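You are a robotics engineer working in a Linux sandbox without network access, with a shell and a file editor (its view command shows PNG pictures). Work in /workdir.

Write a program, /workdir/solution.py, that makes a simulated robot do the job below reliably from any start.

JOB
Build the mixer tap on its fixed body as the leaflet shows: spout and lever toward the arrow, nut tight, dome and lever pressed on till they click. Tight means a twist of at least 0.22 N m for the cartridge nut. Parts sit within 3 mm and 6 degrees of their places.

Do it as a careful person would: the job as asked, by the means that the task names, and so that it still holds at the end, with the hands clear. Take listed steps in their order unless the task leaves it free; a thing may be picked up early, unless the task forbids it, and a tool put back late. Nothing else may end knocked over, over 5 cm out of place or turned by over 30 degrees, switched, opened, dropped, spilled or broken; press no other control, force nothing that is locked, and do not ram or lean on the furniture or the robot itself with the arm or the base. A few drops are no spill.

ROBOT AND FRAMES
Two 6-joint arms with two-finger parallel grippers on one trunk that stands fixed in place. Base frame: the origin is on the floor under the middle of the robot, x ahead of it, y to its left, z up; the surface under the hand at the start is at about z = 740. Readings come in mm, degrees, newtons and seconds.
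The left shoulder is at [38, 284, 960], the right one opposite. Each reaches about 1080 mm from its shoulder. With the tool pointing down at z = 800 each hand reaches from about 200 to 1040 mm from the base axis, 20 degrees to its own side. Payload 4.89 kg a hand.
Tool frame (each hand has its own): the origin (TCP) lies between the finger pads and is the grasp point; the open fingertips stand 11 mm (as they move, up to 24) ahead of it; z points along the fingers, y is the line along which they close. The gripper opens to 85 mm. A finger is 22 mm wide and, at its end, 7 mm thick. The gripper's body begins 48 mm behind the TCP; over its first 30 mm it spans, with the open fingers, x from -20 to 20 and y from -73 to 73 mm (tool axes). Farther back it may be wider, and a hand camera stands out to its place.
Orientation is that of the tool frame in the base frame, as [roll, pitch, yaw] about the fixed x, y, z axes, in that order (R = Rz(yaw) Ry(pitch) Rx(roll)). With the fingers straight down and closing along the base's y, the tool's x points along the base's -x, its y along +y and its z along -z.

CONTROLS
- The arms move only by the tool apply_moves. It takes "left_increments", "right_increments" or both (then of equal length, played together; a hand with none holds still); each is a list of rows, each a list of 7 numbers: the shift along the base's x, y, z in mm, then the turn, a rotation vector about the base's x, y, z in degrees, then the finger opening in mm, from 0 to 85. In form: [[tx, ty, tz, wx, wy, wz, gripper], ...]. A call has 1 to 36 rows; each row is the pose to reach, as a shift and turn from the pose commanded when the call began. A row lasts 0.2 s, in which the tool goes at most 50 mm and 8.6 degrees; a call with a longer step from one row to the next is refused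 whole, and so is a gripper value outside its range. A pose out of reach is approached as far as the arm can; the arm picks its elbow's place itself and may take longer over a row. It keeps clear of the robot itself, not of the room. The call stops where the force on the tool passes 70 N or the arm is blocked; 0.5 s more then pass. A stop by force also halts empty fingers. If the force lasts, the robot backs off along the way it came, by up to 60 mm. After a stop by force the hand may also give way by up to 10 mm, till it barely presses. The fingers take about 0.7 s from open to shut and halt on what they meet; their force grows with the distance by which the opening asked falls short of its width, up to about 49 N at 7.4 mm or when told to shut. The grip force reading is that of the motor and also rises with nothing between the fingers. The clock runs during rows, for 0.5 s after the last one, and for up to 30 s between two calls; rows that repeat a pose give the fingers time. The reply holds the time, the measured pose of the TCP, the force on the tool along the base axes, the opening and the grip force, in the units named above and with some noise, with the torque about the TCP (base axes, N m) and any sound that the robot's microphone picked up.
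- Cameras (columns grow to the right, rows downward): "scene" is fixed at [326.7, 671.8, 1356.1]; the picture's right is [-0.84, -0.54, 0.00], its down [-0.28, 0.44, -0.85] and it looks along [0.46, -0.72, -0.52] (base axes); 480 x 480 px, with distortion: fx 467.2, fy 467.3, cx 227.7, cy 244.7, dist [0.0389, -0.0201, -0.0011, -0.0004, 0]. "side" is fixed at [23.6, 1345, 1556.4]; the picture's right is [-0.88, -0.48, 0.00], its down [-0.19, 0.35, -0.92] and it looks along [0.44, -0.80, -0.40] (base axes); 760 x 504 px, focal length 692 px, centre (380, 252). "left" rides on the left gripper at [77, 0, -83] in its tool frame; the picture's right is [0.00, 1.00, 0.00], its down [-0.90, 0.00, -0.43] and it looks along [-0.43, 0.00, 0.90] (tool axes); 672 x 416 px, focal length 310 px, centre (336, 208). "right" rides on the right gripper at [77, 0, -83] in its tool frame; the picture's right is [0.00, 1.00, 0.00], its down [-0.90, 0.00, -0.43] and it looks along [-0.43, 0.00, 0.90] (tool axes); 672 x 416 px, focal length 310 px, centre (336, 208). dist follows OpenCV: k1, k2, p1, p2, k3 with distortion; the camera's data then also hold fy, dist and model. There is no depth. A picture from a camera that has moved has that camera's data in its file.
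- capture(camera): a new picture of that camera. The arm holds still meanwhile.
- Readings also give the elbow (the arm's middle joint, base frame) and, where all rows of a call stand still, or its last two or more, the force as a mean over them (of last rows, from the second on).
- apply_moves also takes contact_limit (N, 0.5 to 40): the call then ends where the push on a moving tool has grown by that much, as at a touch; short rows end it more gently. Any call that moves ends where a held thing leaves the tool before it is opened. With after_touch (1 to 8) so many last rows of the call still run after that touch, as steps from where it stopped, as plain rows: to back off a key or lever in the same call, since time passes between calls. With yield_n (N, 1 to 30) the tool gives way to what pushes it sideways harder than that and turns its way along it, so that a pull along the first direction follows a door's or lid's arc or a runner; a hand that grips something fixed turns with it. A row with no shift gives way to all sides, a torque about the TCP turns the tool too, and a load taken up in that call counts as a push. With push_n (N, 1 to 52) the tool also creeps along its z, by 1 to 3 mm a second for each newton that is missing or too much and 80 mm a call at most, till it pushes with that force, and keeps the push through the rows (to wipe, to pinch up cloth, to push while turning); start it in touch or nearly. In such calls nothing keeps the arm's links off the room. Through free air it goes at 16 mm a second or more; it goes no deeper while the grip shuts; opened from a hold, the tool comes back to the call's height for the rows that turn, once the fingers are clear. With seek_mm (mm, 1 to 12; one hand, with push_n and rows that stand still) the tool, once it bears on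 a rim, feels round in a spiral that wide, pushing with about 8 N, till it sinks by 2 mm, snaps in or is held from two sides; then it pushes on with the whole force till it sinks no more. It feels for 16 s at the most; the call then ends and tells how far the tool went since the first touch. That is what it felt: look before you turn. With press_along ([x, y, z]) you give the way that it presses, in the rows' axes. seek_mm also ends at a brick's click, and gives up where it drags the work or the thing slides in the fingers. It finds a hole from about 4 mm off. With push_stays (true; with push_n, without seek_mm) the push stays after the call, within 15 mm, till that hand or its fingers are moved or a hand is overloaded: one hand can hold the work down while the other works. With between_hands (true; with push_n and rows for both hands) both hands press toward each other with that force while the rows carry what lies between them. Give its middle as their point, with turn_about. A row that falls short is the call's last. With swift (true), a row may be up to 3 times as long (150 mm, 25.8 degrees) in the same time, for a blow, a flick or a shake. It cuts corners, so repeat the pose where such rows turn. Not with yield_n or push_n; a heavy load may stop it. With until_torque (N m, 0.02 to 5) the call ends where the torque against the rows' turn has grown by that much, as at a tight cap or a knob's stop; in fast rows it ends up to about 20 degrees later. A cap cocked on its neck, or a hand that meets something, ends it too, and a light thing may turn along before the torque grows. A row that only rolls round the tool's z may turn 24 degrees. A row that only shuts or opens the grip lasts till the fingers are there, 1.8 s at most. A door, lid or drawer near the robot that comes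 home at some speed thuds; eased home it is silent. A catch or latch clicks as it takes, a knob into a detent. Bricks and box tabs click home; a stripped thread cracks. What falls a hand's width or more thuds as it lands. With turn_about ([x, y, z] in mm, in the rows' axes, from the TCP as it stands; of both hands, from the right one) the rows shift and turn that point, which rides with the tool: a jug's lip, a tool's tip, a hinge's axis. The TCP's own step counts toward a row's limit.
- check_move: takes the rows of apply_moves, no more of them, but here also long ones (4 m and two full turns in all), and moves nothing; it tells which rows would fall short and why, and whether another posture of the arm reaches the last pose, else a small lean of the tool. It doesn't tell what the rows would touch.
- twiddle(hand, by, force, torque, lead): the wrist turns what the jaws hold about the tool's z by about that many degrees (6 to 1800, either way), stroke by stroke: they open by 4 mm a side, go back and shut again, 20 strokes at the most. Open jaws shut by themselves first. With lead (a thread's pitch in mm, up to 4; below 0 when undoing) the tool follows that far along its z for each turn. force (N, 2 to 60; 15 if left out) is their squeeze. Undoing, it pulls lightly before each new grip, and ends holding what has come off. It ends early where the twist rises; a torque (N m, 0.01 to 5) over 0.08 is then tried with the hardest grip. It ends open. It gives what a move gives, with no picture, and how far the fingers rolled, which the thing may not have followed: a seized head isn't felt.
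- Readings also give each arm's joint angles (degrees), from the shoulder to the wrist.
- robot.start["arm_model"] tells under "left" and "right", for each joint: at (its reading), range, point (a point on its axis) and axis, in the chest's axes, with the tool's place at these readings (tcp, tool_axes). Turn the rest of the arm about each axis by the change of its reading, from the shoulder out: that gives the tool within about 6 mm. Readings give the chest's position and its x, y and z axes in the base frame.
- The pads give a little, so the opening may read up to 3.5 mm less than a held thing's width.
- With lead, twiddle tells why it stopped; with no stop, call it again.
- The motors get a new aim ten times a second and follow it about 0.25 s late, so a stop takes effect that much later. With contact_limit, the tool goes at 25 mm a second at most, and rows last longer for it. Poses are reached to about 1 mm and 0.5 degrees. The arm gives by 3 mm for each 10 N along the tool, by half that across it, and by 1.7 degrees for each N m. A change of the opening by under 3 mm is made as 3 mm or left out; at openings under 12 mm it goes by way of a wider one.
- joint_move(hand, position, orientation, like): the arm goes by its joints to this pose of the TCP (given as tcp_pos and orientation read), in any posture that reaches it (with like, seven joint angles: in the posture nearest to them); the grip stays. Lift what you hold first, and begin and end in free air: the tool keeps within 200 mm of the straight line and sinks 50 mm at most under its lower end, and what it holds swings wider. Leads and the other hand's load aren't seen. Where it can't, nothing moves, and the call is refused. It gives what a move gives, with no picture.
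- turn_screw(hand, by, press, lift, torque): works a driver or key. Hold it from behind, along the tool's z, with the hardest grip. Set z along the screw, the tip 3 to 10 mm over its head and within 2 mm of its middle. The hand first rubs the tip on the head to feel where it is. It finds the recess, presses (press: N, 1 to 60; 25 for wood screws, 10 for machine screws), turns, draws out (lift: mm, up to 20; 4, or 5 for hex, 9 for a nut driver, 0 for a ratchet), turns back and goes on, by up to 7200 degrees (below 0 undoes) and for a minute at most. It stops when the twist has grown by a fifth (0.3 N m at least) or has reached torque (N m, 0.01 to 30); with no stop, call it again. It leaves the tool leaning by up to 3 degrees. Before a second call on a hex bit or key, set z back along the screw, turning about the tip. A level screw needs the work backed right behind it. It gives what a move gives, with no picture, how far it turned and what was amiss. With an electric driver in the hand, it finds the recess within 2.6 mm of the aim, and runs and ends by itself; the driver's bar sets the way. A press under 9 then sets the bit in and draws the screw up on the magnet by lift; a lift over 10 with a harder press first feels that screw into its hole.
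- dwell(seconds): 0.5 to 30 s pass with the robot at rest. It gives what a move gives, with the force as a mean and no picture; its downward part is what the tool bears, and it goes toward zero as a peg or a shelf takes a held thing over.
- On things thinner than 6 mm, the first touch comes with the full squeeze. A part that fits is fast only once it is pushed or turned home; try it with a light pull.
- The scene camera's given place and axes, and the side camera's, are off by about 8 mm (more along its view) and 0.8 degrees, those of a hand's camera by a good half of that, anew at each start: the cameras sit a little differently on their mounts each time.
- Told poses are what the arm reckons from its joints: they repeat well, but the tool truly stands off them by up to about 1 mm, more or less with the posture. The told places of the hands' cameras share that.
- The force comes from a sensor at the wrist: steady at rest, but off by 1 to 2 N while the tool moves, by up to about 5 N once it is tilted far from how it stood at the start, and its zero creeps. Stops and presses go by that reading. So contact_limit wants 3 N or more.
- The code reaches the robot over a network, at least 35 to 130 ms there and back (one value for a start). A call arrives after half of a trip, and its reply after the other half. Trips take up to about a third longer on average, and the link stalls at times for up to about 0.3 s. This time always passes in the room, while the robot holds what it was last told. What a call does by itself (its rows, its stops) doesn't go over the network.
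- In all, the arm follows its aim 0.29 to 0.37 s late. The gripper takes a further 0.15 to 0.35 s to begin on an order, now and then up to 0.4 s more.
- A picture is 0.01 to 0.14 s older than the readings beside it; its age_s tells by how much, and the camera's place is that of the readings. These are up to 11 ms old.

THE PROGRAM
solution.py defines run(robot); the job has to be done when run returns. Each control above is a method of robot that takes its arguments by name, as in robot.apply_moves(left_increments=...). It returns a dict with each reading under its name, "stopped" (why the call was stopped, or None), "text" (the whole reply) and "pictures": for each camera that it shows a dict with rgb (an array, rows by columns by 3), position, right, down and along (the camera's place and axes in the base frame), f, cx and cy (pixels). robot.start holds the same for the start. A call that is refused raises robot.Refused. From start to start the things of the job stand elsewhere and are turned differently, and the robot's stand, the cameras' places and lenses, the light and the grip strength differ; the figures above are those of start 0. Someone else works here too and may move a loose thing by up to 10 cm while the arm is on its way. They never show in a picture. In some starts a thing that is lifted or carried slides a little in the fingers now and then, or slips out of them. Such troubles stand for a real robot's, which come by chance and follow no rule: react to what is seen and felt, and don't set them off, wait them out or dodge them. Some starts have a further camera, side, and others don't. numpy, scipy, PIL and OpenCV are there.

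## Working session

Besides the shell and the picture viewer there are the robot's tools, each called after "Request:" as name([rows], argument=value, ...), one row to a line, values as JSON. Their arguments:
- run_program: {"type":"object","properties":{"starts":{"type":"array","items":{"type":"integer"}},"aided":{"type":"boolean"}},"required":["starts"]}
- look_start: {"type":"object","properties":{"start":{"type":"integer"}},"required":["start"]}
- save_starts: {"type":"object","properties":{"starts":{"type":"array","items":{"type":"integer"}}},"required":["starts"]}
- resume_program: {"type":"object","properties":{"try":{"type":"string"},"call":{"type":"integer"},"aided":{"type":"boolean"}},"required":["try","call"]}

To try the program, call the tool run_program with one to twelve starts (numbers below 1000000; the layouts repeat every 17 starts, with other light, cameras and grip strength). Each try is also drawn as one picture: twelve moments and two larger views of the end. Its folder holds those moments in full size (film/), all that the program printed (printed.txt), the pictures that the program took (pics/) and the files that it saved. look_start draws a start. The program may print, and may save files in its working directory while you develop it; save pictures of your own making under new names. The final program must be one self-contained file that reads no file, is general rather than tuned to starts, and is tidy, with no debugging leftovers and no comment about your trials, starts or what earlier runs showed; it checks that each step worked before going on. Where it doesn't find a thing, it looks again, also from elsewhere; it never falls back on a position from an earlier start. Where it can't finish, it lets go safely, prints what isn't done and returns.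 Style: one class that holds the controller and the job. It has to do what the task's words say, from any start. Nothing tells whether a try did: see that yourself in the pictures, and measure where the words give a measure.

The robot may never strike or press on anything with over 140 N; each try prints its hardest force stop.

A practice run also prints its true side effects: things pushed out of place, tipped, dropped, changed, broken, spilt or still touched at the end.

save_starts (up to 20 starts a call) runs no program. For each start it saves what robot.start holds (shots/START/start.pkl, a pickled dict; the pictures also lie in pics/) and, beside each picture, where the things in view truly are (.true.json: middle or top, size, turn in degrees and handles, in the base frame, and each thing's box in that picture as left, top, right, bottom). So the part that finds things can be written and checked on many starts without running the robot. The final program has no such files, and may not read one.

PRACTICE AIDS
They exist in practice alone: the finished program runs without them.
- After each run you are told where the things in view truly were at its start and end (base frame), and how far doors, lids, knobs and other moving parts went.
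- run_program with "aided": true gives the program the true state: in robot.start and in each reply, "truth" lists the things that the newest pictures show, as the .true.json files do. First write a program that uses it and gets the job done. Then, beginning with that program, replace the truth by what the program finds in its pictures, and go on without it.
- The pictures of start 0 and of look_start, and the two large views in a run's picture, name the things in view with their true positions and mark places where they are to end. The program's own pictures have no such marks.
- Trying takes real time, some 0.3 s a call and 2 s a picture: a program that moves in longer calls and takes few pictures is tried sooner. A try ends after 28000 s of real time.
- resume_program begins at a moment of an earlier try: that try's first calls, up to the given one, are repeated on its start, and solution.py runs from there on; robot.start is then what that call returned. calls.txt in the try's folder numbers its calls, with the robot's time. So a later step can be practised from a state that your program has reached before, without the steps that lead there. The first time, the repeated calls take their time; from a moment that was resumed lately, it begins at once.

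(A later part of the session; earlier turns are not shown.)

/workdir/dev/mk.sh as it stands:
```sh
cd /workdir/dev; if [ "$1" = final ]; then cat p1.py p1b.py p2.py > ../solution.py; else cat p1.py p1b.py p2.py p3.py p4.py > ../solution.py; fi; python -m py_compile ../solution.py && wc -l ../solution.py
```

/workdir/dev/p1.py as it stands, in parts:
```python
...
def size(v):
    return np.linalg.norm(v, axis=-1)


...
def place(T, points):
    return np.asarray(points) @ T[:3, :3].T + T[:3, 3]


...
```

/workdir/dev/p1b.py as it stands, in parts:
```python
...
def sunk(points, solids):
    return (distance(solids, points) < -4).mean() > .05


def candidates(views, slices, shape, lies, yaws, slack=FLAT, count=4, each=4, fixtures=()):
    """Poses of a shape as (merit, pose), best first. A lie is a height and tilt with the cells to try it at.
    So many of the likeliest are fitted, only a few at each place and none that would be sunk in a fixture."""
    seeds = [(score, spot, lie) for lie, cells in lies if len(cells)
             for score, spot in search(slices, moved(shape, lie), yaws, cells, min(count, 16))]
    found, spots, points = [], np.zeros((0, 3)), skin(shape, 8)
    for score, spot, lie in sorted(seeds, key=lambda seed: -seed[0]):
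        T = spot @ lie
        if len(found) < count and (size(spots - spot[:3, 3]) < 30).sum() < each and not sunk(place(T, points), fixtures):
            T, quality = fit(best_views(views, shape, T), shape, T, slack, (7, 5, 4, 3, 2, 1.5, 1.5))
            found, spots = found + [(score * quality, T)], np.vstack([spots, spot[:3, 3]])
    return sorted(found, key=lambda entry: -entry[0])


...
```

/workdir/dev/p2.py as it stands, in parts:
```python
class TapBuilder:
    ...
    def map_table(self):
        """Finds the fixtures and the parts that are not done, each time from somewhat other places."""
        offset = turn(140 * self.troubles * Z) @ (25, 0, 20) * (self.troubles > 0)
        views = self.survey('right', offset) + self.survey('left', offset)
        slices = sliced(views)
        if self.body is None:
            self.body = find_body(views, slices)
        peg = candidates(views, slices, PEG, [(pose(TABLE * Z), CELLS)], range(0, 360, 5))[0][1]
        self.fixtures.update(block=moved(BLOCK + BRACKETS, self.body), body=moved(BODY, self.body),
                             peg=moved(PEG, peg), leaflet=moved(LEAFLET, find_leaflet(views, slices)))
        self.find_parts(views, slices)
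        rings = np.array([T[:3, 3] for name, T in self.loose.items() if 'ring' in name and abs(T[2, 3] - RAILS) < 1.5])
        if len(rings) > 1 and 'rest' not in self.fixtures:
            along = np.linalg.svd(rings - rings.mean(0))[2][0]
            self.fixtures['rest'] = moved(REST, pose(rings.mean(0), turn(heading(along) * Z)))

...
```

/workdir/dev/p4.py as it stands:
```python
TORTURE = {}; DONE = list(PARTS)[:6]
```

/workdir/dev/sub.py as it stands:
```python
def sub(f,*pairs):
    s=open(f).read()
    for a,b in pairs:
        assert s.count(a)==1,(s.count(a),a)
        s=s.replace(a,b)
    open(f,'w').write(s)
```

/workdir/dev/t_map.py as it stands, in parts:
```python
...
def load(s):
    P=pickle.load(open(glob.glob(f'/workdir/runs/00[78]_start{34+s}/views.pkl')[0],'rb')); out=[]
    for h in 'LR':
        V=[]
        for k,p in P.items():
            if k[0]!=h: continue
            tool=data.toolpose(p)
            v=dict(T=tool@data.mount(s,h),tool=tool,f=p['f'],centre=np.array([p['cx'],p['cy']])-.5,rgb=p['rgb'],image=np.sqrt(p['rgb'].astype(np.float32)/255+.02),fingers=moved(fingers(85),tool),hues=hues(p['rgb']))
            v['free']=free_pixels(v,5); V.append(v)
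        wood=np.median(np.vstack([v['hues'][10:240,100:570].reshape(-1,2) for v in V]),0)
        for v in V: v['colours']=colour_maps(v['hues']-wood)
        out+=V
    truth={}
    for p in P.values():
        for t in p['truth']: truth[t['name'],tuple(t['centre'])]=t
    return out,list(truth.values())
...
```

```bash
cd /workdir/dev; head -75 ../runs/028_start66/log.txt | cut -c1-230
```

```text
map_table () [1] t=908 cpu=2
   upright ['dome'] 0.14(784.3,445.1,740.0|t0.0 y-0.0) 0.14(1026.2,462.0,778.0|t0.0 y-0.0) 0.13(1003.5,174.8,758.0|t0.0 y0.0)
   lodged 0.11(766.9,222.9,868.8|t31.0 y11.9) 0.11(768.3,228.1,879.0|t18.8 y-36.2) 0.10(769.2,226.4,879.6|t15.6 y12.0)
   fallen ['dome'] 0.40(575.9,108.2,767.5|t88.8 y-89.3) 0.38(576.1,108.2,767.9|t89.8 y-90.2) 0.36(575.8,108.3,767.5|t88.4 y-88.7)
   body (781.5,219.0,778.0|t0.0 y93.3) lever(788.1,452.6,740.0|t0.0 y-151.5) dome(575.9,108.2,767.5|t88.8 y-89.3) ['base ring', 'lower slip ring', 'spout', 'upper slip ring', 'cartridge', 'nut']
   plan left c159 w56 (551.7,107.9,778.7|l40.8 y0.7) direct=False
take ('dome',) [43] t=998 cpu=83
   plan left c159 w56 (551.7,107.9,778.7|l40.8 y0.7) direct=False
   track x1 pic[18] q0.68 d[ 0.37  0.56 -0.27  0.01 -0.32  0.56] -> (576.3,108.7,767.3|t89.1 y-88.7)
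   plan left c159 w56 (552.1,108.2,778.3|l41.1 y1.3) direct=False
   track x1 pic[19] q0.71 d[-0.08  0.21  0.27 -0.    0.17  0.46] -> (576.2,108.9,767.5|t88.9 y-88.3)
   shut w55.7 f35.8 F[2.2, 2.4, 1.2]
put_down () [53] t=1049 cpu=84
   hold x2 pic[20] stiff q0.74 d[ 0.41 -0.53  0.12  0.   -0.    0.94] best q0.74 d[ 0.41 -0.53  0.12  0.   -0.    0.94] -> (-10.5,-0.5,23.8|l48.0 y90.9)
   [60] left {'contact_limit': 4} [590.2, 99.8, 764.4] F[-1.9, -2.9, 1.0] w55.7   stopped in row 8 (left hand): the force on the tool changed by as much as w
   down (616.8,99.6,788.2|l48.0 y1.3) (480.1,-449.5,1030.1|l0.1 y0.0) dome(580.0,100.0,740.0|t0.0 y-90.0)
take ('dome',) [62] t=1069 cpu=86
   plan left c0 w56 (580.0,100.0,762.8|l0.0 y-0.0) direct=True
   track x1 pic[21] q0.73 d[ 0.73 -0.28 -0.    0.    0.    0.  ] -> (580.7,99.7,740.0|t0.0 y-90.0)
   plan left c0 w56 (580.7,99.7,762.8|l0.0 y0.0) direct=True
   track x1 pic[22] q0.74 d[ 0.02  0.27 -0.01  0.   -0.   -0.  ] -> (580.7,100.0,740.0|t0.0 y-90.0)
   shut w55.0 f43.3 F[0.9, 0.6, 0.7]
present ('dome',) [72] t=1088 cpu=88
   hold x2 pic[23] stiff q0.66 d[-0.03 -0.27 -0.06  0.   -0.   -0.  ] best q0.68 d[-0.22 -0.29  0.02 -0.   -0.3  -0.02] -> (0.2,-0.3,22.7|l0.0 y90.0)
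   measure_tap x1 pic[23] q0.18 d[-0.02  0.17  0.    0.    0.   -0.  ] -> (781.4,219.1,778.0|t0.0 y93.3)
   hold x2 pic[24] stiff q0.70 d[ 0.04 -0.01 -0.07 -0.   -0.   -0.  ] best q0.74 d[-0.34 -0.04  0.09 -0.   -0.49 -0.03] -> (0.3,-0.3,22.6|l0.0 y90.0)
   measure_tap x1 pic[23, 24] q0.22 d[-0.54 -0.03  0.    0.   -0.    0.  ] -> (780.9,218.9,778.0|t0.0 y93.3)
   force [0.7 0.5 0.2] z 908.9
   [81] left {'contact_limit': 5} [781.4, 219.0, 887.0] F[0.5, 0.5, 1.6] w54.7   stopped in row 18 (left hand): the force on the tool changed by as much as 
   force [-0.3  1.2  7. ] z 886.9
   hold x2 pic[25] stiff q0.71 d[-0.14  0.02  0.03 -0.   -0.   -0.  ] best q0.72 d[-0.33 -0.01  0.14 -0.   -0.31 -0.03] -> (0.1,-0.3,22.7|l0.0 y90.0)
   lower False left 18.0 at (782.3,219.4,864.0|t0.1 y-90.2)
present ('dome',) [84] t=1108 cpu=89
   hold x2 pic[26] stiff q0.67 d[ 0.12 -0.01  0.    0.   -0.   -0.  ] best q0.69 d[-0.04 -0.02  0.06 -0.   -0.24 -0.01] -> (0.3,-0.3,22.7|l0.0 y90.0)
   measure_tap x1 pic[26] q0.19 d[-0.01  0.26  0.   -0.   -0.   -0.  ] -> (781.4,219.2,778.0|t0.0 y93.3)
   hold x2 pic[27] stiff q0.71 d[-0.    0.01 -0.03 -0.   -0.   -0.  ] best q0.75 d[-0.34 -0.04  0.1  -0.   -0.45 -0.01] -> (0.3,-0.3,22.6|l0.0 y90.0)
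   measure_tap x1 pic[26, 27] q0.23 d[-0.36  0.29  0.   -0.    0.    0.  ] -> (781.1,219.2,778.0|t0.0 y93.3)
   force [0.6 0.2 0.5] z 908.9
   [93] left {'contact_limit': 5} [779.9, 218.7, 886.9] F[1.0, 0.6, 1.4] w54.7   stopped in row 18 (left hand): the force on the tool changed by as much as 
   force [ 1.  -0.5  6.1] z 886.9
   hold x2 pic[28] stiff q0.72 d[-0.15 -0.03  0.08 -0.   -0.   -0.  ] best q0.72 d[-0.37 -0.06  0.19 -0.   -0.27 -0.05] -> (0.1,-0.3,22.7|l0.0 y90.0)
   lower False left 17.8 at (781.1,218.6,863.8|t0.1 y-90.1)
present ('dome',) [96] t=1127 cpu=90
   hold x2 pic[29] stiff q0.67 d[ 0.09  0.01  0.    0.   -0.    0.  ] best q0.69 d[-0.08 -0.    0.06 -0.   -0.23 -0.01] -> (0.2,-0.3,22.7|l0.0 y90.0)
   measure_tap x1 pic[29] q0.20 d[-0.14  0.28 -0.    0.   -0.    0.  ] -> (781.3,219.2,778.0|t0.0 y93.3)
   hold x2 pic[30] stiff q0.72 d[ 0.    0.03 -0.04  0.   -0.   -0.  ] best q0.74 d[-0.27 -0.    0.05  0.   -0.38  0.01] -> (0.2,-0.2,22.7|l0.0 y90.0)
   measure_tap x1 pic[29, 30] q0.21 d[-0.26  0.21  0.    0.    0.   -0.  ] -> (781.2,219.2,778.0|t0.0 y93.3)
   force [0.6 0.6 0.9] z 909.4
   [105] left {'contact_limit': 5} [782.3, 218.8, 886.9] F[0.7, 0.2, 1.6] w54.7   stopped in row 19 (left hand): the force on the tool changed by as much as 
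   force [1.4 0.8 6.7] z 886.9
   hold x2 pic[31] stiff q0.72 d[-0.04  0.01 -0.    0.   -0.   -0.  ] best q0.74 d[-0.26 -0.02  0.12 -0.   -0.25 -0.01] -> (0.1,-0.2,22.7|l0.0 y90.0)
   lower False left 18.1 at (783.4,218.5,864.1|t0.0 y-90.1)
Trouble with the dome: the dome does not go on.
put_down () [108] t=1146 cpu=92
   hold x2 pic[32] stiff q0.73 d[ 0.03 -0.03  0.02 -0.   -0.   -0.  ] best q0.75 d[-0.21 -0.05  0.09 -0.   -0.33 -0.01] -> (0.2,-0.3,22.7|l0.0 y90.0)
   [115] left {'contact_limit': 4} [599.5, 220.0, 763.1] F[1.1, 0.1, 1.5] w54.7   stopped in row 9 (left hand): the force on the tool changed by as much as w
   down (600.0,220.2,798.2|l0.1 y0.0) (480.2,-449.4,1030.0|l0.1 y0.0) dome(600.0,220.0,740.0|t0.0 y-90.0)
map_table () [117] t=1167 cpu=95
   upright ['lever'] 0.59(788.3,452.7,740.0|t0.0 y-151.6) 0.22(999.6,263.1,740.0|t0.0 y91.0) 0.22(771.5,444.6,740.0|t0.0 y-150.4)
   upright ['dome'] 0.95(599.5,219.7,740.0|t0.0 y0.0) 0.15(1006.1,176.8,758.0|t0.0 y-0.0) 0.14(786.0,443.5,740.0|t0.0 y-0.0)
   fallen ['dome'] 1.03(599.8,220.1,740.8|t0.8 y15.0) 1.02(599.8,220.0,740.8|t0.8 y-60.0) 0.71(600.0,220.1,740.9|t1.1 y-60.0)
   body (781.5,219.0,778.0|t0.0 y93.3) dome(599.5,219.7,740.0|t0.0 y0.0) lever(788.3,452.7,740.0|t0.0 y-151.6) ['base ring', 'lower slip ring', 'spout', 'upper slip ring', 'cartridge', 'nut']
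   plan left c0 w56 (599.5,219.7,762.8|l0.0 y45.0) direct=True
take ('dome',) [160] t=1257 cpu=156
   plan left c0 w56 (599.5,219.7,762.8|l0.0 y45.0) direct=True
   track x1 pic[50] q0.77 d[ 0.32  0.49 -0.   -0.    0.    0.  ] -> (599.8,220.2,740.0|t0.0 y0.0)
   plan left c0 w56 (599.8,220.2,762.8|l0.0 y45.0) direct=True
   track x1 pic[51] q0.72 d[ 0.11  0.21 -0.01 -0.    0.    0.  ] -> (599.9,220.4,740.0|t0.0 y0.0)
   shut w54.7 f35.0 F[0.8, -0.1, 1.3]
present ('dome',) [170] t=1307 cpu=157
   hold x2 pic[52] stiff q0.64 d[ 0.11 -0.16 -0.03  0.   -0.   -0.  ] best q0.68 d[-0.13 -0.16  0.02  0.   -0.42  0.04] -> (-0.3,-0.2,22.9|l0.0 y45.0)
   measure_tap x1 pic[52] q0.18 d[-0.28 -0.11 -0.    0.   -0.   -0.  ] -> (781.2,218.8,778.0|t0.0 y93.3)
   hold x28 pic[53] stiff q0.28 d[ 0.71  0.33  0.02 -0.    0.   -0.  ] best q0.74 d[-0.09 -0.1   0.16 -0.   -0.9  -0.06] -> (-0.4,-0.3,27.1|l0.9 y44.9)
   measure_tap x1 pic[52, 53] q0.21 d[ 0.32 -0.58 -0.    0.    0.   -0.  ] -> (781.8,218.4,778.0|t0.0 y93.3)
   force [0.8 0.2 1. ] z 908.4
```

```bash
cd /workdir/dev; python - <<'E'
from sub import sub
sub('p2.py',("        if self.body is None:\n","        if not self.built:\n"))
E
echo "TORTURE = {}; DONE = []" > p4.py; sh mk.sh; sed -i "s/v\['free'\]=free_pixels(v,5); V.append(v)/V.append(masked(v))/" t_map.py; awk 'length>120' p1.py p1b.py p2.py; (python t_parts.py 0 1 2 3 4 5 6 7 8 > /tmp/tp1.txt 2>&1 &  python t_parts.py 9 10 11 12 13 14 15 16 > /tmp/tp2.txt 2>&1; wait); cat /tmp/tp1.txt /tmp/tp2.txt
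```

```text
1470 ../solution.py
        if len(found) < count and (size(spots - spot[:3, 3]) < 30).sum() < each and not sunk(place(T, points), fixtures):
    """Poses of a part that may lie anyhow: on the block, or where its colour shows and nothing known accounts for it."""
0 bas 1.5 low 0.3 spo 1.0/1 upp 0.2 car 0.5 nut 0.4 dom 0.7 lev 0.6/0 57s
1 bas 1.3 low 1.9 spo 2.0/1 upp 1.3 car 0.1 nut 0.9 dom 0.0 lev 0.6/0 62s
2 bas 0.8 low 1.3 spo 1.3/1 upp 1.3 car 1.6 nut 1.6 dom 1.3 lev 1.3/0 62s
3 bas 1.1 low 1.1 spo 1.9/1 upp 1.0 car 1.1 nut 1.1 dom 1.5 lev 1.3/0 56s
4 bas 0.4 low 0.4 spo 0.8/1 upp 0.9 car 0.3 nut 0.5 dom 0.2 lev 0.9/1 56s
5 bas 1.1 low 0.8 spo 0.9/0 upp 0.8 car 0.3 nut 1.0 dom 0.8 lev 0.8/0 44s
6 bas 0.2 low 1.1 spo 1.3/1 upp 1.3 car 0.4 nut 1.6 dom 1.0 lev 0.9/0 41s
7 bas 1.2 low 0.6 spo 2.1/1 upp 0.6 car 0.9 nut 1.3 dom 0.6 lev 1.1/0 42s
8 bas 0.9 low 0.9 spo 2.1/1 upp 0.1 car 0.6 nut 0.6 dom 1.2 lev 1.3/1 35s
9 bas 1.1 low 0.9 spo 1.6/1 upp 0.7 car 0.9 nut 0.8 dom 0.5 lev 0.9/2 57s
10 bas 0.5 low 0.9 spo 5.4/2 upp 0.4 car 1.5 nut 0.6 dom 0.8 lev 3.6/0 57s
11 bas 1.1 low 1.1 spo 1.3/1 upp 1.1 car 1.0 nut 1.8 dom 1.4 lev 1.5/0 58s
12 bas 0.5 low 1.2 spo 1.2/2 upp 1.2 car 0.9 nut 0.9 dom 0.3 lev 1.2/0 59s
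13 bas 0.3 low 0.9 spo 2.7/1 upp 0.5 car 1.2 nut 0.9 dom 1.7 lev 1.2/0 54s
14 bas 0.3 low 0.4 spo 2.4/1 upp 0.4 car 0.4 nut 2.6 dom 0.6 lev 2.1/0 44s
15 bas 1.2 low 0.7 spo 2.6/0 upp 1.5 car 1.5 nut 1.6 dom 1.1 lev 1.0/0 42s
16 bas 0.4 low 0.7 spo 1.7/1 upp 0.5 car 1.1 nut 0.8 dom 0.3 lev 1.6/0 43s
```

```bash
cd /workdir/dev; python - <<'E'
from sub import sub
sub('p1b.py',
('''        T = spot @ lie
        if len(found) < count and (size(spots - spot[:3, 3]) < 30).sum() < each and not sunk(place(T, points), fixtures):
''','''        T, tried = spot @ lie, (size(spots - spot[:3, 3]) < 30).sum()
        if len(found) < count and tried < each and not sunk(place(T, points), fixtures):
'''),
('''on the block, or where its colour shows and nothing known accounts for it."""''','''on the block, or where its colour shows on nothing known."""'''))
E
sh mk.sh; awk 'length>120' p1.py p1b.py p2.py
```

```text
1470 ../solution.py
```

Request:
run_program(starts=[70,71,72])

```text
start 70: the program ran to its end; ended at 980 s after 380 calls; force stops 0; side effects: none; picture: runs/029_start70/film.png
truly, at the start (base frame, mm): base ring middle [633.0, 75.0, 765.0], turned -72.0 degrees; slip ring middle [659.0, -6.0, 763.0], turned -72.0 degrees; slip ring middle [685.0, -87.0, 763.0], turned -72.0 degrees; swivel spout middle [623.0, 335.0, 768.0], turned 57.0 degrees; tap cartridge middle [885.0, -75.0, 775.0], turned -92.0 degrees; cartridge nut middle [873.0, 181.0, 748.0], turned 104.0 degrees; dome cover middle [854.0, 48.0, 754.0], turned -5.0 degrees; tap lever middle [882.0, 347.0, 759.0], turned 100.0 degrees; ring rest middle [659.0, -6.0, 750.0], turned -72.0 degrees
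truly, at the end (base frame, mm): base ring middle [725.0, 219.0, 782.0], turned -11.0 degrees; slip ring middle [725.0, 220.0, 788.0], turned -2.0 degrees; slip ring middle [724.0, 220.0, 842.0], turned -22.0 degrees; swivel spout middle [726.0, 300.0, 836.0], turned -90.0 degrees; tap cartridge middle [724.0, 220.0, 857.0], turned -90.0 degrees; cartridge nut middle [725.0, 220.0, 856.0], turned 40.0 degrees; dome cover middle [725.0, 220.0, 859.0], turned -50.0 degrees; tap lever middle [725.0, 264.0, 894.0], turned -90.0 degrees; spout peg middle [760.0, 550.0, 775.0], turned -90.0 degrees
Trouble with the nut: the nut left the fingers.
Not done: []
END t=980 cpu=243 pics=92 troubles=1

start 71: the program ran to its end; ended at 832 s after 342 calls; force stops 0; side effects: none; picture: runs/029_start71/film.png
truly, at the start (base frame, mm): base ring middle [711.0, 3.0, 765.0], turned -83.0 degrees; slip ring middle [721.0, -81.0, 763.0], turned -83.0 degrees; slip ring middle [732.0, -165.0, 763.0], turned -83.0 degrees; swivel spout middle [678.0, 158.0, 768.0], turned 104.0 degrees; tap cartridge middle [804.0, -281.0, 775.0], turned -57.0 degrees; cartridge nut middle [923.0, 238.0, 748.0], turned -140.0 degrees; dome cover middle [887.0, -23.0, 754.0], turned -69.0 degrees; tap lever middle [646.0, 355.0, 759.0], turned 5.0 degrees; ring rest middle [721.0, -81.0, 750.0], turned -83.0 degrees; spout peg middle [810.0, 500.0, 775.0], turned -90.0 degrees
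truly, at the end (base frame, mm): base ring middle [775.0, 170.0, 782.0], turned -10.0 degrees; slip ring middle [775.0, 170.0, 842.0], turned -2.0 degrees; slip ring middle [775.0, 170.0, 788.0], turned -4.0 degrees; swivel spout middle [775.0, 250.0, 836.0], turned -90.0 degrees; tap cartridge middle [774.0, 170.0, 857.0], turned -90.0 degrees; cartridge nut middle [775.0, 170.0, 856.0], turned -140.0 degrees; dome cover middle [775.0, 170.0, 859.0], turned -85.0 degrees; tap lever middle [775.0, 214.0, 894.0], turned -90.0 degrees; spout peg middle [810.0, 500.0, 775.0], turned -90.0 degrees
Not done: []
END t=832 cpu=107 pics=76 troubles=0

start 72: the program ran to its end; ended at 938 s after 385 calls; force stops 0; side effects: none; picture: runs/029_start72/film.png
truly, at the start (base frame, mm): base ring middle [681.0, 25.0, 765.0], turned -107.0 degrees; slip ring middle [656.0, -57.0, 763.0], turned -107.0 degrees; slip ring middle [632.0, -138.0, 763.0], turned -107.0 degrees; swivel spout middle [655.0, 386.0, 783.0], turned 106.0 degrees; tap cartridge middle [919.0, 83.0, 775.0], turned -110.0 degrees; cartridge nut middle [837.0, 186.0, 748.0], turned -92.0 degrees; dome cover middle [828.0, 64.0, 754.0], turned -141.0 degrees; tap lever middle [906.0, 318.0, 759.0], turned -72.0 degrees; ring rest middle [656.0, -57.0, 750.0], turned -107.0 degrees
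truly, at the end (base frame, mm): base ring middle [725.0, 219.0, 782.0], turned -169.0 degrees; slip ring middle [725.0, 219.0, 788.0], turned -180.0 degrees; slip ring middle [725.0, 219.0, 842.0], turned -167.0 degrees; swivel spout middle [725.0, 300.0, 836.0], turned -90.0 degrees; tap cartridge middle [724.0, 220.0, 857.0], turned -90.0 degrees; cartridge nut middle [725.0, 220.0, 856.0], turned -143.0 degrees; dome cover middle [725.0, 220.0, 859.0], turned 174.0 degrees; tap lever middle [725.0, 264.0, 894.0], turned -89.0 degrees; spout peg middle [760.0, 550.0, 775.0], turned -90.0 degrees
Trouble with the nut: the nut is not where it was seen.
Not done: []
END t=938 cpu=174 pics=93 troubles=1
```

Request:
run_program(starts=[73,74,75])

```text
start 73: the program ran to its end; ended at 944 s after 406 calls; force stops 0; side effects: none; picture: runs/030_start73/film.png
truly, at the start (base frame, mm): base ring middle [714.0, -107.0, 765.0], turned -81.0 degrees; slip ring middle [728.0, -191.0, 763.0], turned -81.0 degrees; slip ring middle [742.0, -275.0, 763.0], turned -81.0 degrees; swivel spout middle [696.0, 251.0, 782.0], turned 138.0 degrees; tap cartridge middle [901.0, 134.0, 775.0], turned -58.0 degrees; cartridge nut middle [883.0, -125.0, 748.0], turned 109.0 degrees; dome cover middle [881.0, 8.0, 754.0], turned 40.0 degrees; tap lever middle [885.0, 260.0, 759.0], turned -6.0 degrees; ring rest middle [728.0, -191.0, 750.0], turned -81.0 degrees
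truly, at the end (base frame, mm): base ring middle [725.0, 69.0, 782.0], turned -2.0 degrees; slip ring middle [725.0, 70.0, 842.0], turned -81.0 degrees; slip ring middle [725.0, 69.0, 788.0], turned -81.0 degrees; swivel spout middle [725.0, 150.0, 836.0], turned -90.0 degrees; tap cartridge middle [724.0, 70.0, 857.0], turned -90.0 degrees; cartridge nut middle [725.0, 70.0, 856.0], turned 129.0 degrees; dome cover middle [725.0, 70.0, 859.0], turned 55.0 degrees; tap lever middle [726.0, 114.0, 894.0], turned -90.0 degrees; spout peg middle [760.0, 400.0, 775.0], turned -90.0 degrees
Not done: []
END t=944 cpu=96 pics=85 troubles=0

start 74: the program ran to its end; ended at 1375 s after 536 calls; force stops 0; side effects: none; picture: runs/030_start74/film.png
truly, at the start (base frame, mm): base ring middle [684.0, -101.0, 765.0], turned -76.0 degrees; slip ring middle [705.0, -184.0, 763.0], turned -76.0 degrees; slip ring middle [726.0, -266.0, 763.0], turned -76.0 degrees; swivel spout middle [702.0, 236.0, 768.0], turned 24.0 degrees; tap cartridge middle [876.0, -79.0, 775.0], turned 0.0 degrees; cartridge nut middle [826.0, -269.0, 748.0], turned 158.0 degrees; dome cover middle [873.0, -182.0, 754.0], turned 118.0 degrees; tap lever middle [915.0, 206.0, 759.0], turned -61.0 degrees; ring rest middle [705.0, -184.0, 750.0], turned -76.0 degrees
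truly, at the end (base frame, mm): base ring middle [775.0, 69.0, 782.0], turned -4.0 degrees; slip ring middle [775.0, 69.0, 788.0], turned -178.0 degrees; slip ring middle [775.0, 70.0, 842.0], turned -108.0 degrees; swivel spout middle [775.0, 150.0, 836.0], turned -90.0 degrees; tap cartridge middle [774.0, 70.0, 857.0], turned -90.0 degrees; cartridge nut middle [775.0, 70.0, 856.0], turned 40.0 degrees; dome cover middle [775.0, 70.0, 859.0], turned 13.0 degrees; tap lever middle [775.0, 114.0, 894.0], turned -90.0 degrees; spout peg middle [810.0, 400.0, 775.0], turned -90.0 degrees; ring rest middle [705.0, -184.0, 750.0], turned -76.0 degrees
Trouble with the lower slip ring: the lower slip ring left the fingers.
Trouble with the nut: the nut left the fingers.
Not done: []
END t=1375 cpu=329 pics=123 troubles=2

start 75: the program ran to its end; ended at 897 s after 346 calls; force stops 0; side effects: none; picture: runs/030_start75/film.png
truly, at the start (base frame, mm): base ring middle [704.0, -61.0, 765.0], turned -81.0 degrees; slip ring middle [718.0, -145.0, 763.0], turned -81.0 degrees; slip ring middle [732.0, -229.0, 763.0], turned -81.0 degrees; swivel spout middle [643.0, 405.0, 768.0], turned 162.0 degrees; tap cartridge middle [860.0, 64.0, 775.0], turned 153.0 degrees; cartridge nut middle [557.0, -7.0, 748.0], turned 2.0 degrees; dome cover middle [903.0, -195.0, 754.0], turned -37.0 degrees; tap lever middle [861.0, 242.0, 759.0], turned 59.0 degrees; ring rest middle [718.0, -145.0, 750.0], turned -81.0 degrees; spout peg middle [696.0, 451.0, 775.0], turned -107.0 degrees
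truly, at the end (base frame, mm): base ring middle [725.0, 120.0, 782.0], turned 2.0 degrees; slip ring middle [725.0, 119.0, 788.0], turned -1.0 degrees; slip ring middle [725.0, 120.0, 842.0], turned -81.0 degrees; swivel spout middle [726.0, 200.0, 836.0], turned -91.0 degrees; tap cartridge middle [724.0, 120.0, 857.0], turned -90.0 degrees; cartridge nut middle [725.0, 120.0, 856.0], turned 6.0 degrees; dome cover middle [725.0, 120.0, 859.0], turned -45.0 degrees; tap lever middle [726.0, 164.0, 894.0], turned -90.0 degrees; spout peg middle [697.0, 451.0, 775.0], turned -107.0 degrees
Not done: []
END t=897 cpu=156 pics=76 troubles=0
```

```bash
cd /workdir/dev; for d in ../runs/029_start7* ../runs/030_start7*; do echo == $d; grep -E "SLIP|Trouble|fallen|lodged|lower False|swing|twiddle|torque|snap|click|ON TAP" $d/log.txt | cut -c1-190 | grep -vE "ON TAP .* dz -?[01]\.[0-9] yaw"; grep -E "q0\.[0-3]" $d/log.txt | cut -c1-150; done
```

```text
== ../runs/029_start70
   SLIP at [872.1, 178.8, 816.4]
Trouble with the nut: the nut left the fingers.
   fallen ['nut'] 0.74(870.9,179.9,740.5|t2.2 y-45.3) 0.73(870.9,179.9,740.5|t2.2 y14.7) 0.53(870.2,180.2,740.6|t4.5 y44.7)
   [297] left {'hand': 'left', 'by': 900, 'force': 20, 'torque': 0.35, 'lead': 1.5} [724.6, 218.9, 875.2] F[-0.3, -0.6, 0.0] w73.1  900.0 
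   [298] left {'hand': 'left', 'by': 900, 'force': 20, 'torque': 0.35, 'lead': 1.5} [724.2, 218.6, 873.5] F[-0.3, 0.2, 0.2] w73.1  522.0 the twist at the wrist rose to the torque asked for
   [335] left {'push_n': 24} [724.1, 217.7, 896.3] F[-2.4, -0.7, 23.9] w30.8 snap  
   [371] left {'push_n': 24} [723.3, 218.5, 924.4] F[-6.9, -0.8, 24.9] w14.8 snap  
   ON TAP lever dz 2.0 yaw 1.9
   measure_tap x1 pic[32] q0.39 d[-0.09 -0.03  0.   -0.    0.   -0.  ] -> (723.7,218.0,778.0|t0.0 y90.1)
   hold x28 pic[33] stiff q0.35 d[-1.67 -0.01  0.27  0.   -0.   -1.04] best q0.51 d[-2.38 -0.06 -0.04 -0.   -3.66  0.44] -> (-2.2,-0.8,56.0|l3.7 y-98.
   measure_tap x1 pic[32, 33] q0.38 d[ 0.06 -0.05 -0.   -0.    0.   -0.  ] -> (723.8,218.0,778.0|t0.0 y90.1)
   hold x28 pic[89] stiff q0.38 d[-0.18 -0.14  0.12  0.   -0.    0.18] best q0.58 d[-4.51 -0.07  0.12  0.   -3.53  0.08] -> (-2.0,-0.8,25.4|l3.5 y-179
   find_on_tap x2 pic[91] q0.35 d[-0.    0.    1.97  0.   -0.    1.93] -> (723.0,218.4,877.0|t0.0 y92.1)
== ../runs/029_start71
   [234] left {'hand': 'left', 'by': 900, 'force': 20, 'torque': 0.35, 'lead': 1.5} [775.4, 169.6, 876.6] F[-0.6, 0.8, 0.0] w73.3  900.0 
   [235] left {'hand': 'left', 'by': 900, 'force': 20, 'torque': 0.35, 'lead': 1.5} [775.0, 169.7, 875.3] F[0.0, 0.5, 0.1] w73.3  522.0 the twist at the wrist rose to the torque asked for
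   [296] left {'push_n': 33} [776.1, 169.6, 896.4] F[-4.9, -0.1, 31.7] w28.1 snap  
   [333] left {'push_n': 42} [775.7, 168.4, 924.1] F[-4.8, -0.2, 41.9] w14.0 snap  
   find_on_tap x2 pic[75] q0.39 d[ 0.   -0.    0.75  0.    0.   -0.27] -> (774.5,168.2,875.8|t0.0 y90.0)
== ../runs/029_start72
swing (0,) [128] t=279 cpu=64
Trouble with the nut: the nut is not where it was seen.
   fallen ['nut'] 0.96(890.1,183.3,739.9|t1.1 y26.2) 0.96(890.1,183.3,739.9|t1.1 y-33.8) 0.66(889.8,183.4,740.0|t2.3 y56.6)
   [304] left {'hand': 'left', 'by': 900, 'force': 20, 'torque': 0.35, 'lead': 1.5} [725.5, 220.1, 874.8] F[-0.1, -0.1, -0.3] w73.2  900.0 
   [305] left {'hand': 'left', 'by': 900, 'force': 20, 'torque': 0.35, 'lead': 1.5} [726.2, 220.1, 873.2] F[-0.6, 0.1, -0.2] w73.2  541.0 the twist at the wrist rose to the torque asked for
   [341] left {'push_n': 24} [725.2, 220.5, 896.1] F[-3.8, 0.7, 23.1] w30.4 snap  
   [376] left {'push_n': 24} [726.4, 220.3, 923.9] F[-4.3, 0.9, 24.6] w14.4 snap  
   track x26 pic[57] q0.14 d[-0.18  2.46  0.   -0.   -0.   -0.82] -> (836.2,194.7,740.0|t0.0 y-4.0)
   find_on_tap x2 pic[92] q0.39 d[ 0.   -0.    0.71 -0.    0.    0.27] -> (724.8,221.0,875.7|t0.0 y90.5)
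== ../runs/030_start73
   [306] left {'hand': 'left', 'by': 900, 'force': 20, 'torque': 0.35, 'lead': 1.5} [725.5, 70.5, 875.1] F[0.1, -0.2, 0.1] w72.8  900.0 
   [307] left {'hand': 'left', 'by': 900, 'force': 20, 'torque': 0.35, 'lead': 1.5} [725.4, 70.3, 873.0] F[0.5, 0.3, 0.2] w73.3  531.0 the twist at the wrist rose to the torque asked for
   [361] left {'push_n': 15} [724.9, 70.4, 896.1] F[-3.5, 1.6, 15.3] w30.4 snap  
   [397] left {'push_n': 33} [725.4, 71.0, 924.2] F[-6.1, 2.9, 33.4] w14.3 snap  
== ../runs/030_start74
   SLIP at [628.3, -86.2, 813.7]
Trouble with the lower slip ring: the lower slip ring left the fingers.
   fallen ['lower slip ring'] 1.22(704.4,-183.0,761.2|t0.4 y180.0) 1.21(704.4,-183.0,761.2|t0.3 y135.0) 1.02(704.4,-182.9,761.2|t0.3 y180.0)
   SLIP at [614.3, -103.8, 817.0]
Trouble with the nut: the nut left the fingers.
   fallen ['nut'] 1.02(578.6,-136.2,740.2|t1.7 y-39.5) 1.00(578.6,-136.3,740.2|t1.6 y-5.3) 0.76(578.5,-136.5,740.3|t1.9 y144.7)
   [408] left {'hand': 'left', 'by': 900, 'force': 20, 'torque': 0.35, 'lead': 1.5} [775.0, 69.9, 876.5] F[-1.4, -1.3, 1.4] w73.1  900.0 
   [409] left {'hand': 'left', 'by': 900, 'force': 20, 'torque': 0.35, 'lead': 1.5} [775.0, 69.8, 875.3] F[-0.6, -1.6, 0.4] w73.1  531.0 the twist at the wrist rose to the torque asked for
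   [469] left {'push_n': 24} [775.0, 69.9, 895.6] F[-5.1, -0.1, 23.3] w30.3 snap  
   [526] left {'push_n': 24} [775.0, 70.5, 923.6] F[-4.6, 0.8, 23.4] w15.0 snap  
   measure_tap x1 pic[20, 21] q0.38 d[-0.32 -0.22 -0.    0.   -0.    0.  ] -> (773.8,70.4,778.0|t0.0 y90.1)
== ../runs/030_start75
   [238] left {'hand': 'left', 'by': 900, 'force': 20, 'torque': 0.35, 'lead': 1.5} [725.8, 119.4, 876.5] F[1.0, -0.2, -1.0] w73.3  900.0 
   [239] left {'hand': 'left', 'by': 900, 'force': 20, 'torque': 0.35, 'lead': 1.5} [725.8, 119.4, 875.8] F[0.8, 0.1, 0.1] w73.0  531.0 the twist at the wrist rose to the torque asked for
   [299] left {'push_n': 24} [725.6, 119.5, 895.5] F[-4.0, 1.2, 25.1] w30.8 snap  
   [337] left {'push_n': 42} [724.6, 119.2, 923.7] F[-6.7, 3.2, 40.5] w12.5 snap  
   find_on_tap x2 pic[75] q0.38 d[ 0.   -0.    1.12 -0.    0.    1.17] -> (724.5,119.5,876.1|t0.0 y91.2)
```

View /workdir/runs/030_start74/film.png

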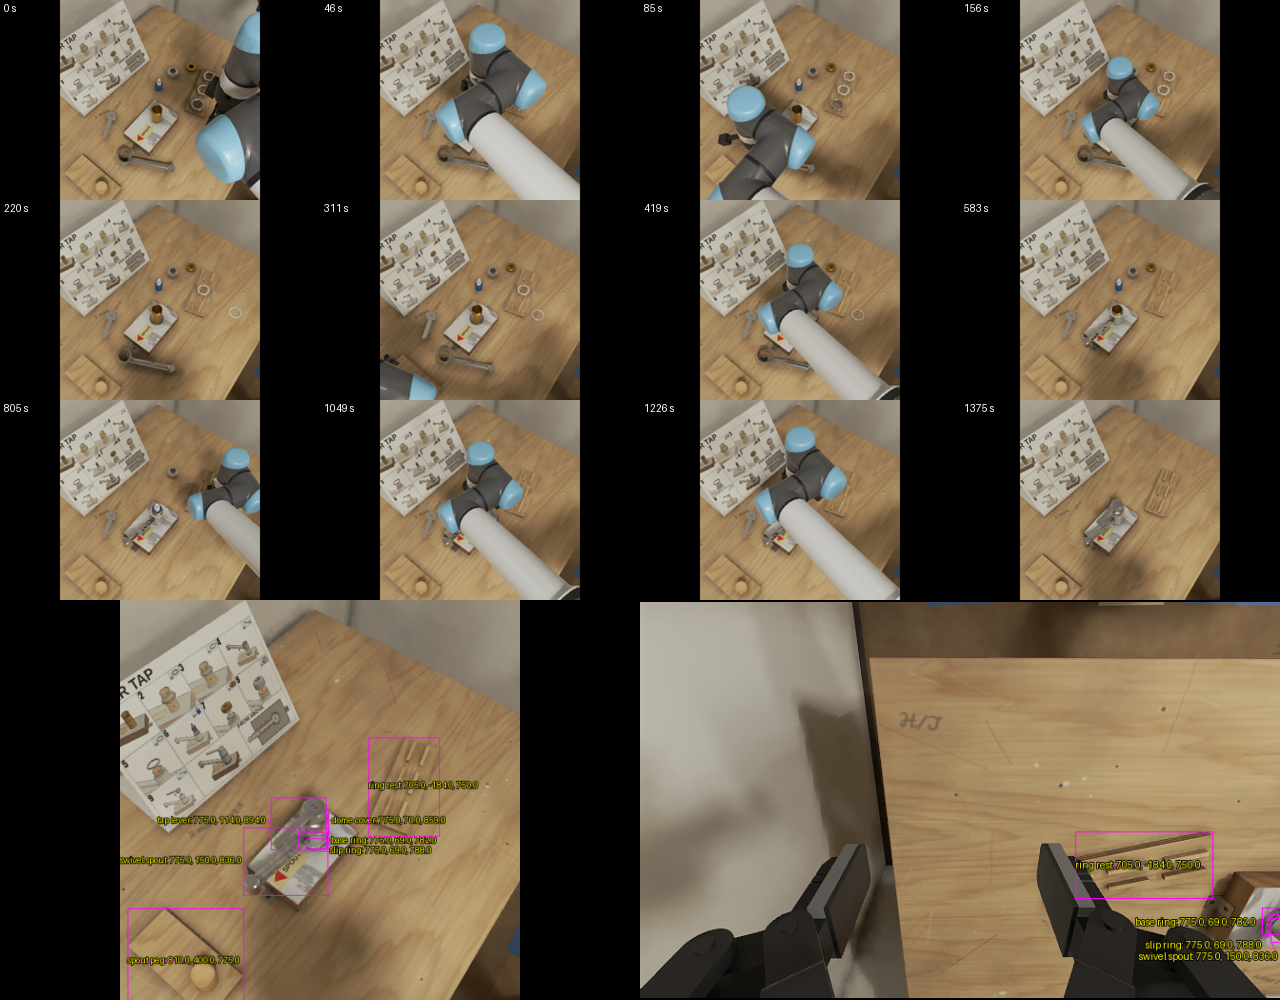

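Request:
run_program(starts=[76,78,79,80,81])

```text
start 76: the program ran to its end; ended at 1046 s after 431 calls; force stops 0; side effects: none; picture: runs/031_start76/film.png
truly, at the start (base frame, mm): base ring middle [623.0, -25.0, 765.0], turned -65.0 degrees; slip ring middle [658.0, -102.0, 763.0], turned -65.0 degrees; slip ring middle [693.0, -180.0, 763.0], turned -65.0 degrees; swivel spout middle [670.0, 353.0, 768.0], turned -45.0 degrees; tap cartridge middle [868.0, 32.0, 775.0], turned 21.0 degrees; cartridge nut middle [799.0, -209.0, 748.0], turned -5.0 degrees; dome cover middle [860.0, -64.0, 754.0], turned -73.0 degrees; tap lever middle [868.0, 246.0, 759.0], turned -106.0 degrees; ring rest middle [658.0, -102.0, 750.0], turned -65.0 degrees
truly, at the end (base frame, mm): base ring middle [725.0, 120.0, 782.0], turned -4.0 degrees; slip ring middle [725.0, 120.0, 788.0], turned 4.0 degrees; slip ring middle [725.0, 119.0, 842.0], turned -16.0 degrees; swivel spout middle [725.0, 200.0, 836.0], turned -90.0 degrees; tap cartridge middle [724.0, 120.0, 857.0], turned -90.0 degrees; cartridge nut middle [725.0, 120.0, 856.0], turned -50.0 degrees; dome cover middle [725.0, 120.0, 859.0], turned -117.0 degrees; tap lever middle [725.0, 164.0, 894.0], turned -90.0 degrees; spout peg middle [760.0, 450.0, 775.0], turned -90.0 degrees
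Trouble with the cartridge: the cartridge's lug was not seen.
Not done: []
END t=1046 cpu=182 pics=102 troubles=1

start 78: the program ran to its end; ended at 796 s after 328 calls; force stops 0; side effects: none; picture: runs/031_start78/film.png
truly, at the start (base frame, mm): base ring middle [555.0, 61.0, 765.0], turned -101.0 degrees; slip ring middle [540.0, -23.0, 763.0], turned -101.0 degrees; slip ring middle [524.0, -106.0, 763.0], turned -101.0 degrees; swivel spout middle [704.0, 615.0, 776.0], turned 84.0 degrees; tap cartridge middle [741.0, 89.0, 775.0], turned -128.0 degrees; cartridge nut middle [723.0, -110.0, 748.0], turned 64.0 degrees; dome cover middle [879.0, -185.0, 754.0], turned 63.0 degrees; tap lever middle [723.0, 454.0, 759.0], turned -11.0 degrees; spout peg middle [688.0, 580.0, 775.0], turned -109.0 degrees; ring rest middle [540.0, -23.0, 750.0], turned -101.0 degrees; mixer tap leaflet middle [1008.0, 203.0, 873.0], turned -90.0 degrees
truly, at the end (base frame, mm): base ring middle [675.0, 220.0, 782.0], turned -171.0 degrees; slip ring middle [675.0, 220.0, 788.0], turned 179.0 degrees; slip ring middle [675.0, 220.0, 842.0], turned -171.0 degrees; swivel spout middle [676.0, 300.0, 836.0], turned -91.0 degrees; tap cartridge middle [674.0, 220.0, 857.0], turned -90.0 degrees; cartridge nut middle [675.0, 220.0, 856.0], turned 78.0 degrees; dome cover middle [675.0, 220.0, 859.0], turned 78.0 degrees; tap lever middle [675.0, 264.0, 894.0], turned -90.0 degrees; spout peg middle [688.0, 580.0, 775.0], turned -109.0 degrees
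Not done: []
END t=796 cpu=111 pics=73 troubles=0

start 79: the program ran to its end; ended at 1146 s after 460 calls; force stops 0; side effects: none; picture: runs/031_start79/film.png
truly, at the start (base frame, mm): base ring middle [628.0, -53.0, 765.0], turned -56.0 degrees; slip ring middle [676.0, -123.0, 763.0], turned -56.0 degrees; slip ring middle [724.0, -193.0, 763.0], turned -56.0 degrees; swivel spout middle [592.0, 284.0, 768.0], turned -4.0 degrees; tap cartridge middle [637.0, 207.0, 775.0], turned -11.0 degrees; cartridge nut middle [612.0, 116.0, 748.0], turned 156.0 degrees; dome cover middle [908.0, -149.0, 754.0], turned -176.0 degrees; tap lever middle [892.0, 335.0, 759.0], turned 27.0 degrees; ring rest middle [676.0, -123.0, 750.0], turned -56.0 degrees; spout peg middle [688.0, 389.0, 775.0], turned -70.0 degrees
truly, at the end (base frame, mm): base ring middle [775.0, 120.0, 782.0], turned -4.0 degrees; slip ring middle [775.0, 120.0, 788.0], turned -17.0 degrees; slip ring middle [774.0, 120.0, 842.0], turned -67.0 degrees; swivel spout middle [776.0, 200.0, 836.0], turned -90.0 degrees; tap cartridge middle [774.0, 120.0, 857.0], turned -89.0 degrees; cartridge nut middle [775.0, 120.0, 856.0], turned 39.0 degrees; dome cover middle [775.0, 120.0, 859.0], turned 79.0 degrees; tap lever middle [776.0, 164.0, 894.0], turned -90.0 degrees; spout peg middle [688.0, 389.0, 775.0], turned -70.0 degrees
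Trouble with the nut: the nut left the fingers.
Trouble with the nut: the nut left the fingers.
Not done: []
END t=1146 cpu=275 pics=114 troubles=2

start 80: the program ran to its end; ended at 750 s after 323 calls; force stops 0; side effects: none; picture: runs/031_start80/film.png
truly, at the start (base frame, mm): base ring middle [665.0, 57.0, 765.0], turned -82.0 degrees; slip ring middle [676.0, -27.0, 763.0], turned -82.0 degrees; slip ring middle [687.0, -111.0, 763.0], turned -82.0 degrees; swivel spout middle [682.0, 503.0, 777.0], turned 82.0 degrees; tap cartridge middle [801.0, -155.0, 775.0], turned -59.0 degrees; cartridge nut middle [832.0, -11.0, 748.0], turned 92.0 degrees; dome cover middle [817.0, 110.0, 754.0], turned 54.0 degrees; tap lever middle [808.0, 244.0, 759.0], turned -105.0 degrees; ring rest middle [676.0, -27.0, 750.0], turned -82.0 degrees; spout peg middle [690.0, 463.0, 775.0], turned -113.0 degrees; mixer tap leaflet middle [1017.0, 229.0, 873.0], turned -87.0 degrees
truly, at the end (base frame, mm): base ring middle [675.0, 220.0, 782.0], turned -14.0 degrees; slip ring middle [675.0, 220.0, 788.0], turned -3.0 degrees; slip ring middle [675.0, 219.0, 842.0], turned -2.0 degrees; swivel spout middle [676.0, 300.0, 836.0], turned -90.0 degrees; tap cartridge middle [674.0, 220.0, 857.0], turned -90.0 degrees; cartridge nut middle [675.0, 220.0, 856.0], turned 98.0 degrees; dome cover middle [675.0, 220.0, 859.0], turned 39.0 degrees; tap lever middle [676.0, 264.0, 894.0], turned -91.0 degrees; spout peg middle [690.0, 463.0, 775.0], turned -113.0 degrees
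Not done: []
END t=750 cpu=105 pics=73 troubles=0

start 81: the program ran to its end; ended at 780 s after 331 calls; force stops 0; side effects: none; picture: runs/031_start81/film.png
truly, at the start (base frame, mm): base ring middle [581.0, 105.0, 765.0], turned -69.0 degrees; slip ring middle [611.0, 26.0, 763.0], turned -69.0 degrees; slip ring middle [641.0, -54.0, 763.0], turned -69.0 degrees; swivel spout middle [847.0, 575.0, 804.0], turned 163.0 degrees; tap cartridge middle [824.0, 55.0, 775.0], turned 145.0 degrees; cartridge nut middle [831.0, 232.0, 748.0], turned -7.0 degrees; dome cover middle [853.0, -80.0, 754.0], turned 89.0 degrees; tap lever middle [801.0, 400.0, 759.0], turned 113.0 degrees; ring rest middle [611.0, 26.0, 750.0], turned -69.0 degrees
truly, at the end (base frame, mm): base ring middle [725.0, 220.0, 782.0], turned -9.0 degrees; slip ring middle [725.0, 219.0, 788.0], turned 1.0 degrees; slip ring middle [724.0, 220.0, 842.0], turned -2.0 degrees; swivel spout middle [726.0, 300.0, 836.0], turned -90.0 degrees; tap cartridge middle [724.0, 219.0, 857.0], turned -90.0 degrees; cartridge nut middle [725.0, 220.0, 856.0], turned -163.0 degrees; dome cover middle [725.0, 220.0, 859.0], turned 105.0 degrees; tap lever middle [725.0, 264.0, 894.0], turned -90.0 degrees; spout peg middle [822.0, 582.0, 775.0], turned -107.0 degrees
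Not done: []
END t=780 cpu=107 pics=73 troubles=0
```

```bash
cd /workdir/dev; grep -B14 -A22 "lug was not" ../runs/031_start76/log.txt | cut -c1-220; for d in ../runs/029_start7* ../runs/03[01]_start*; do echo $d $(grep " lug " $d/log.txt | awk '{print $2}'); done
```

```text
   shut w37.7 f42.4 F[0.7, -0.3, 1.2]
put_down () [157] t=330 cpu=90
   hold x28 pic[44] stiff q0.50 d[-0.48  1.14  0.21  0.   -0.    0.  ] best q0.56 d[-0.77  1.18  0.11  0.   -0.85  0.  ] -> (-0.5,1.1,37.3|l0.0 y150.0)
   [163] left {'contact_limit': 4} [560.5, 99.0, 777.4] F[0.6, -0.4, 0.7] w37.7   stopped in row 10 (left hand): the force on the tool changed by as much as 
   down (559.4,98.6,812.2|l0.1 y0.1) (480.3,-449.6,1030.5|l0.0 y-0.1) cartridge(560.0,100.0,740.0|t0.0 y-150.0)
take ('cartridge',) [165] t=352 cpu=96
   plan left c1 w9 (560.0,100.0,817.8|l0.0 y30.0) direct=True
   track x6 pic[45] q0.59 d[ 0.18 -0.02 -0.   -0.   -0.   -0.16] -> (560.2,100.0,740.0|t0.0 y-105.2)
   plan left c0 w9 (560.2,100.0,817.8|l0.0 y-15.2) direct=True
   track x1 pic[46, 47, 48, 49] q0.61 d[-0.25 -0.22  0.   -0.01 -0.   12.38] -> (559.9,99.8,740.0|t0.0 y-92.8)
   lug -0.37
   lug -0.24
   lug -0.18
   lug -0.37
Trouble with the cartridge: the cartridge's lug was not seen.
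map_table () [180] t=382 cpu=98
   upright ['lever'] 0.58(855.0,203.0,740.0|t0.0 y73.1) 0.20(974.2,-23.0,740.0|t0.0 y92.3) 0.20(859.8,220.1,740.0|t0.0 y70.5)
   upright ['dome'] 0.87(861.1,-64.4,740.0|t0.0 y0.0) 0.13(993.2,29.4,758.0|t0.0 y0.0) 0.12(991.7,-35.8,758.0|t0.0 y-0.0)
   upright ['nut'] 1.21(799.7,-209.2,740.0|t0.0 y23.9) 1.20(799.7,-209.2,740.0|t0.0 y-4.0) 0.09(869.0,-73.0,740.0|t0.0 y20.2)
   upright ['cartridge'] 0.64(560.0,100.0,740.0|t0.0 y-76.7) 0.55(560.1,100.0,740.0|t0.0 y69.1) 0.08(978.8,80.4,740.0|t0.0 y-179.4)
   fallen ['cartridge'] 0.65(559.9,99.2,740.1|t1.0 y-77.0) 0.57(559.9,99.2,740.5|t1.1 y67.8) 0.46(559.8,99.5,740.3|t0.6 y23.9)
   body (724.1,118.9,778.0|t0.0 y90.1) nut(799.7,-209.2,740.0|t0.0 y23.9) dome(861.1,-64.4,740.0|t0.0 y0.0) cartridge(560.0,100.0,740.0|t0.0 y-76.7) lever(855.0,203.0,740.0|t0.0 y73.1) ['base ring', 'lower slip ring', 's
   plan left c1 w9 (560.0,100.0,817.8|l0.0 y13.3) direct=True
take ('cartridge',) [224] t=474 cpu=156
   plan left c1 w9 (560.0,100.0,817.8|l0.0 y13.3) direct=True
   track x6 pic[67] q0.72 d[-0.03 -0.39 -0.   -0.   -0.   -0.87] -> (559.9,99.6,740.0|t0.0 y-77.5)
   plan left c1 w9 (559.9,99.6,817.8|l0.0 y12.5) direct=True
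   track x1 pic[68, 69, 70, 71] q0.72 d[-0.06  0.31 -0.   -0.   -0.    0.23] -> (559.9,99.9,740.0|t0.0 y-77.3)
   lug 0.41
   lug -0.08
   lug -0.11
   lug -0.14
   plan left c1 w9 (559.9,99.9,817.8|l0.0 y12.7) direct=True
   track x1 pic[72] q0.66 d[ 0.37 -0.2  -0.   -0.   -0.   -1.03] -> (560.2,99.7,740.0|t0.0 y-78.3)
   shut w9.2 f44.5 F[0.4, -0.1, 0.5]
present ('cartridge',) [242] t=544 cpu=159
   hold x2 pic[73] stiff q0.72 d[-0.03 -0.08  0.01 -0.   -0.    0.  ] best q0.72 d[-0.03 -0.08  0.01 -0.   -0.    0.  ] -> (0.1,-0.1,77.8|l0.0 y90.0)
../runs/029_start70 0.50 -0.11 -0.22 -0.17
../runs/029_start71 0.25 -0.21 -0.09 -0.15
../runs/029_start72 -0.17 -0.38 -0.25 0.35
../runs/030_start73 -0.09 0.36 -0.16 -0.29
../runs/030_start74 -0.11 0.40 -0.24 -0.11
../runs/030_start75 -0.20 -0.16 0.41 -0.18
../runs/031_start76 -0.37 -0.24 -0.18 -0.37 with 0.41 -0.08 -0.11 -0.14
../runs/031_start78 0.00 -0.20 -0.04 0.37
../runs/031_start79 -0.11 0.42 -0.39 -0.13
../runs/031_start80 -0.15 0.24 -0.17 -0.13
../runs/031_start81 -0.23 -0.20 0.34 -0.14
```

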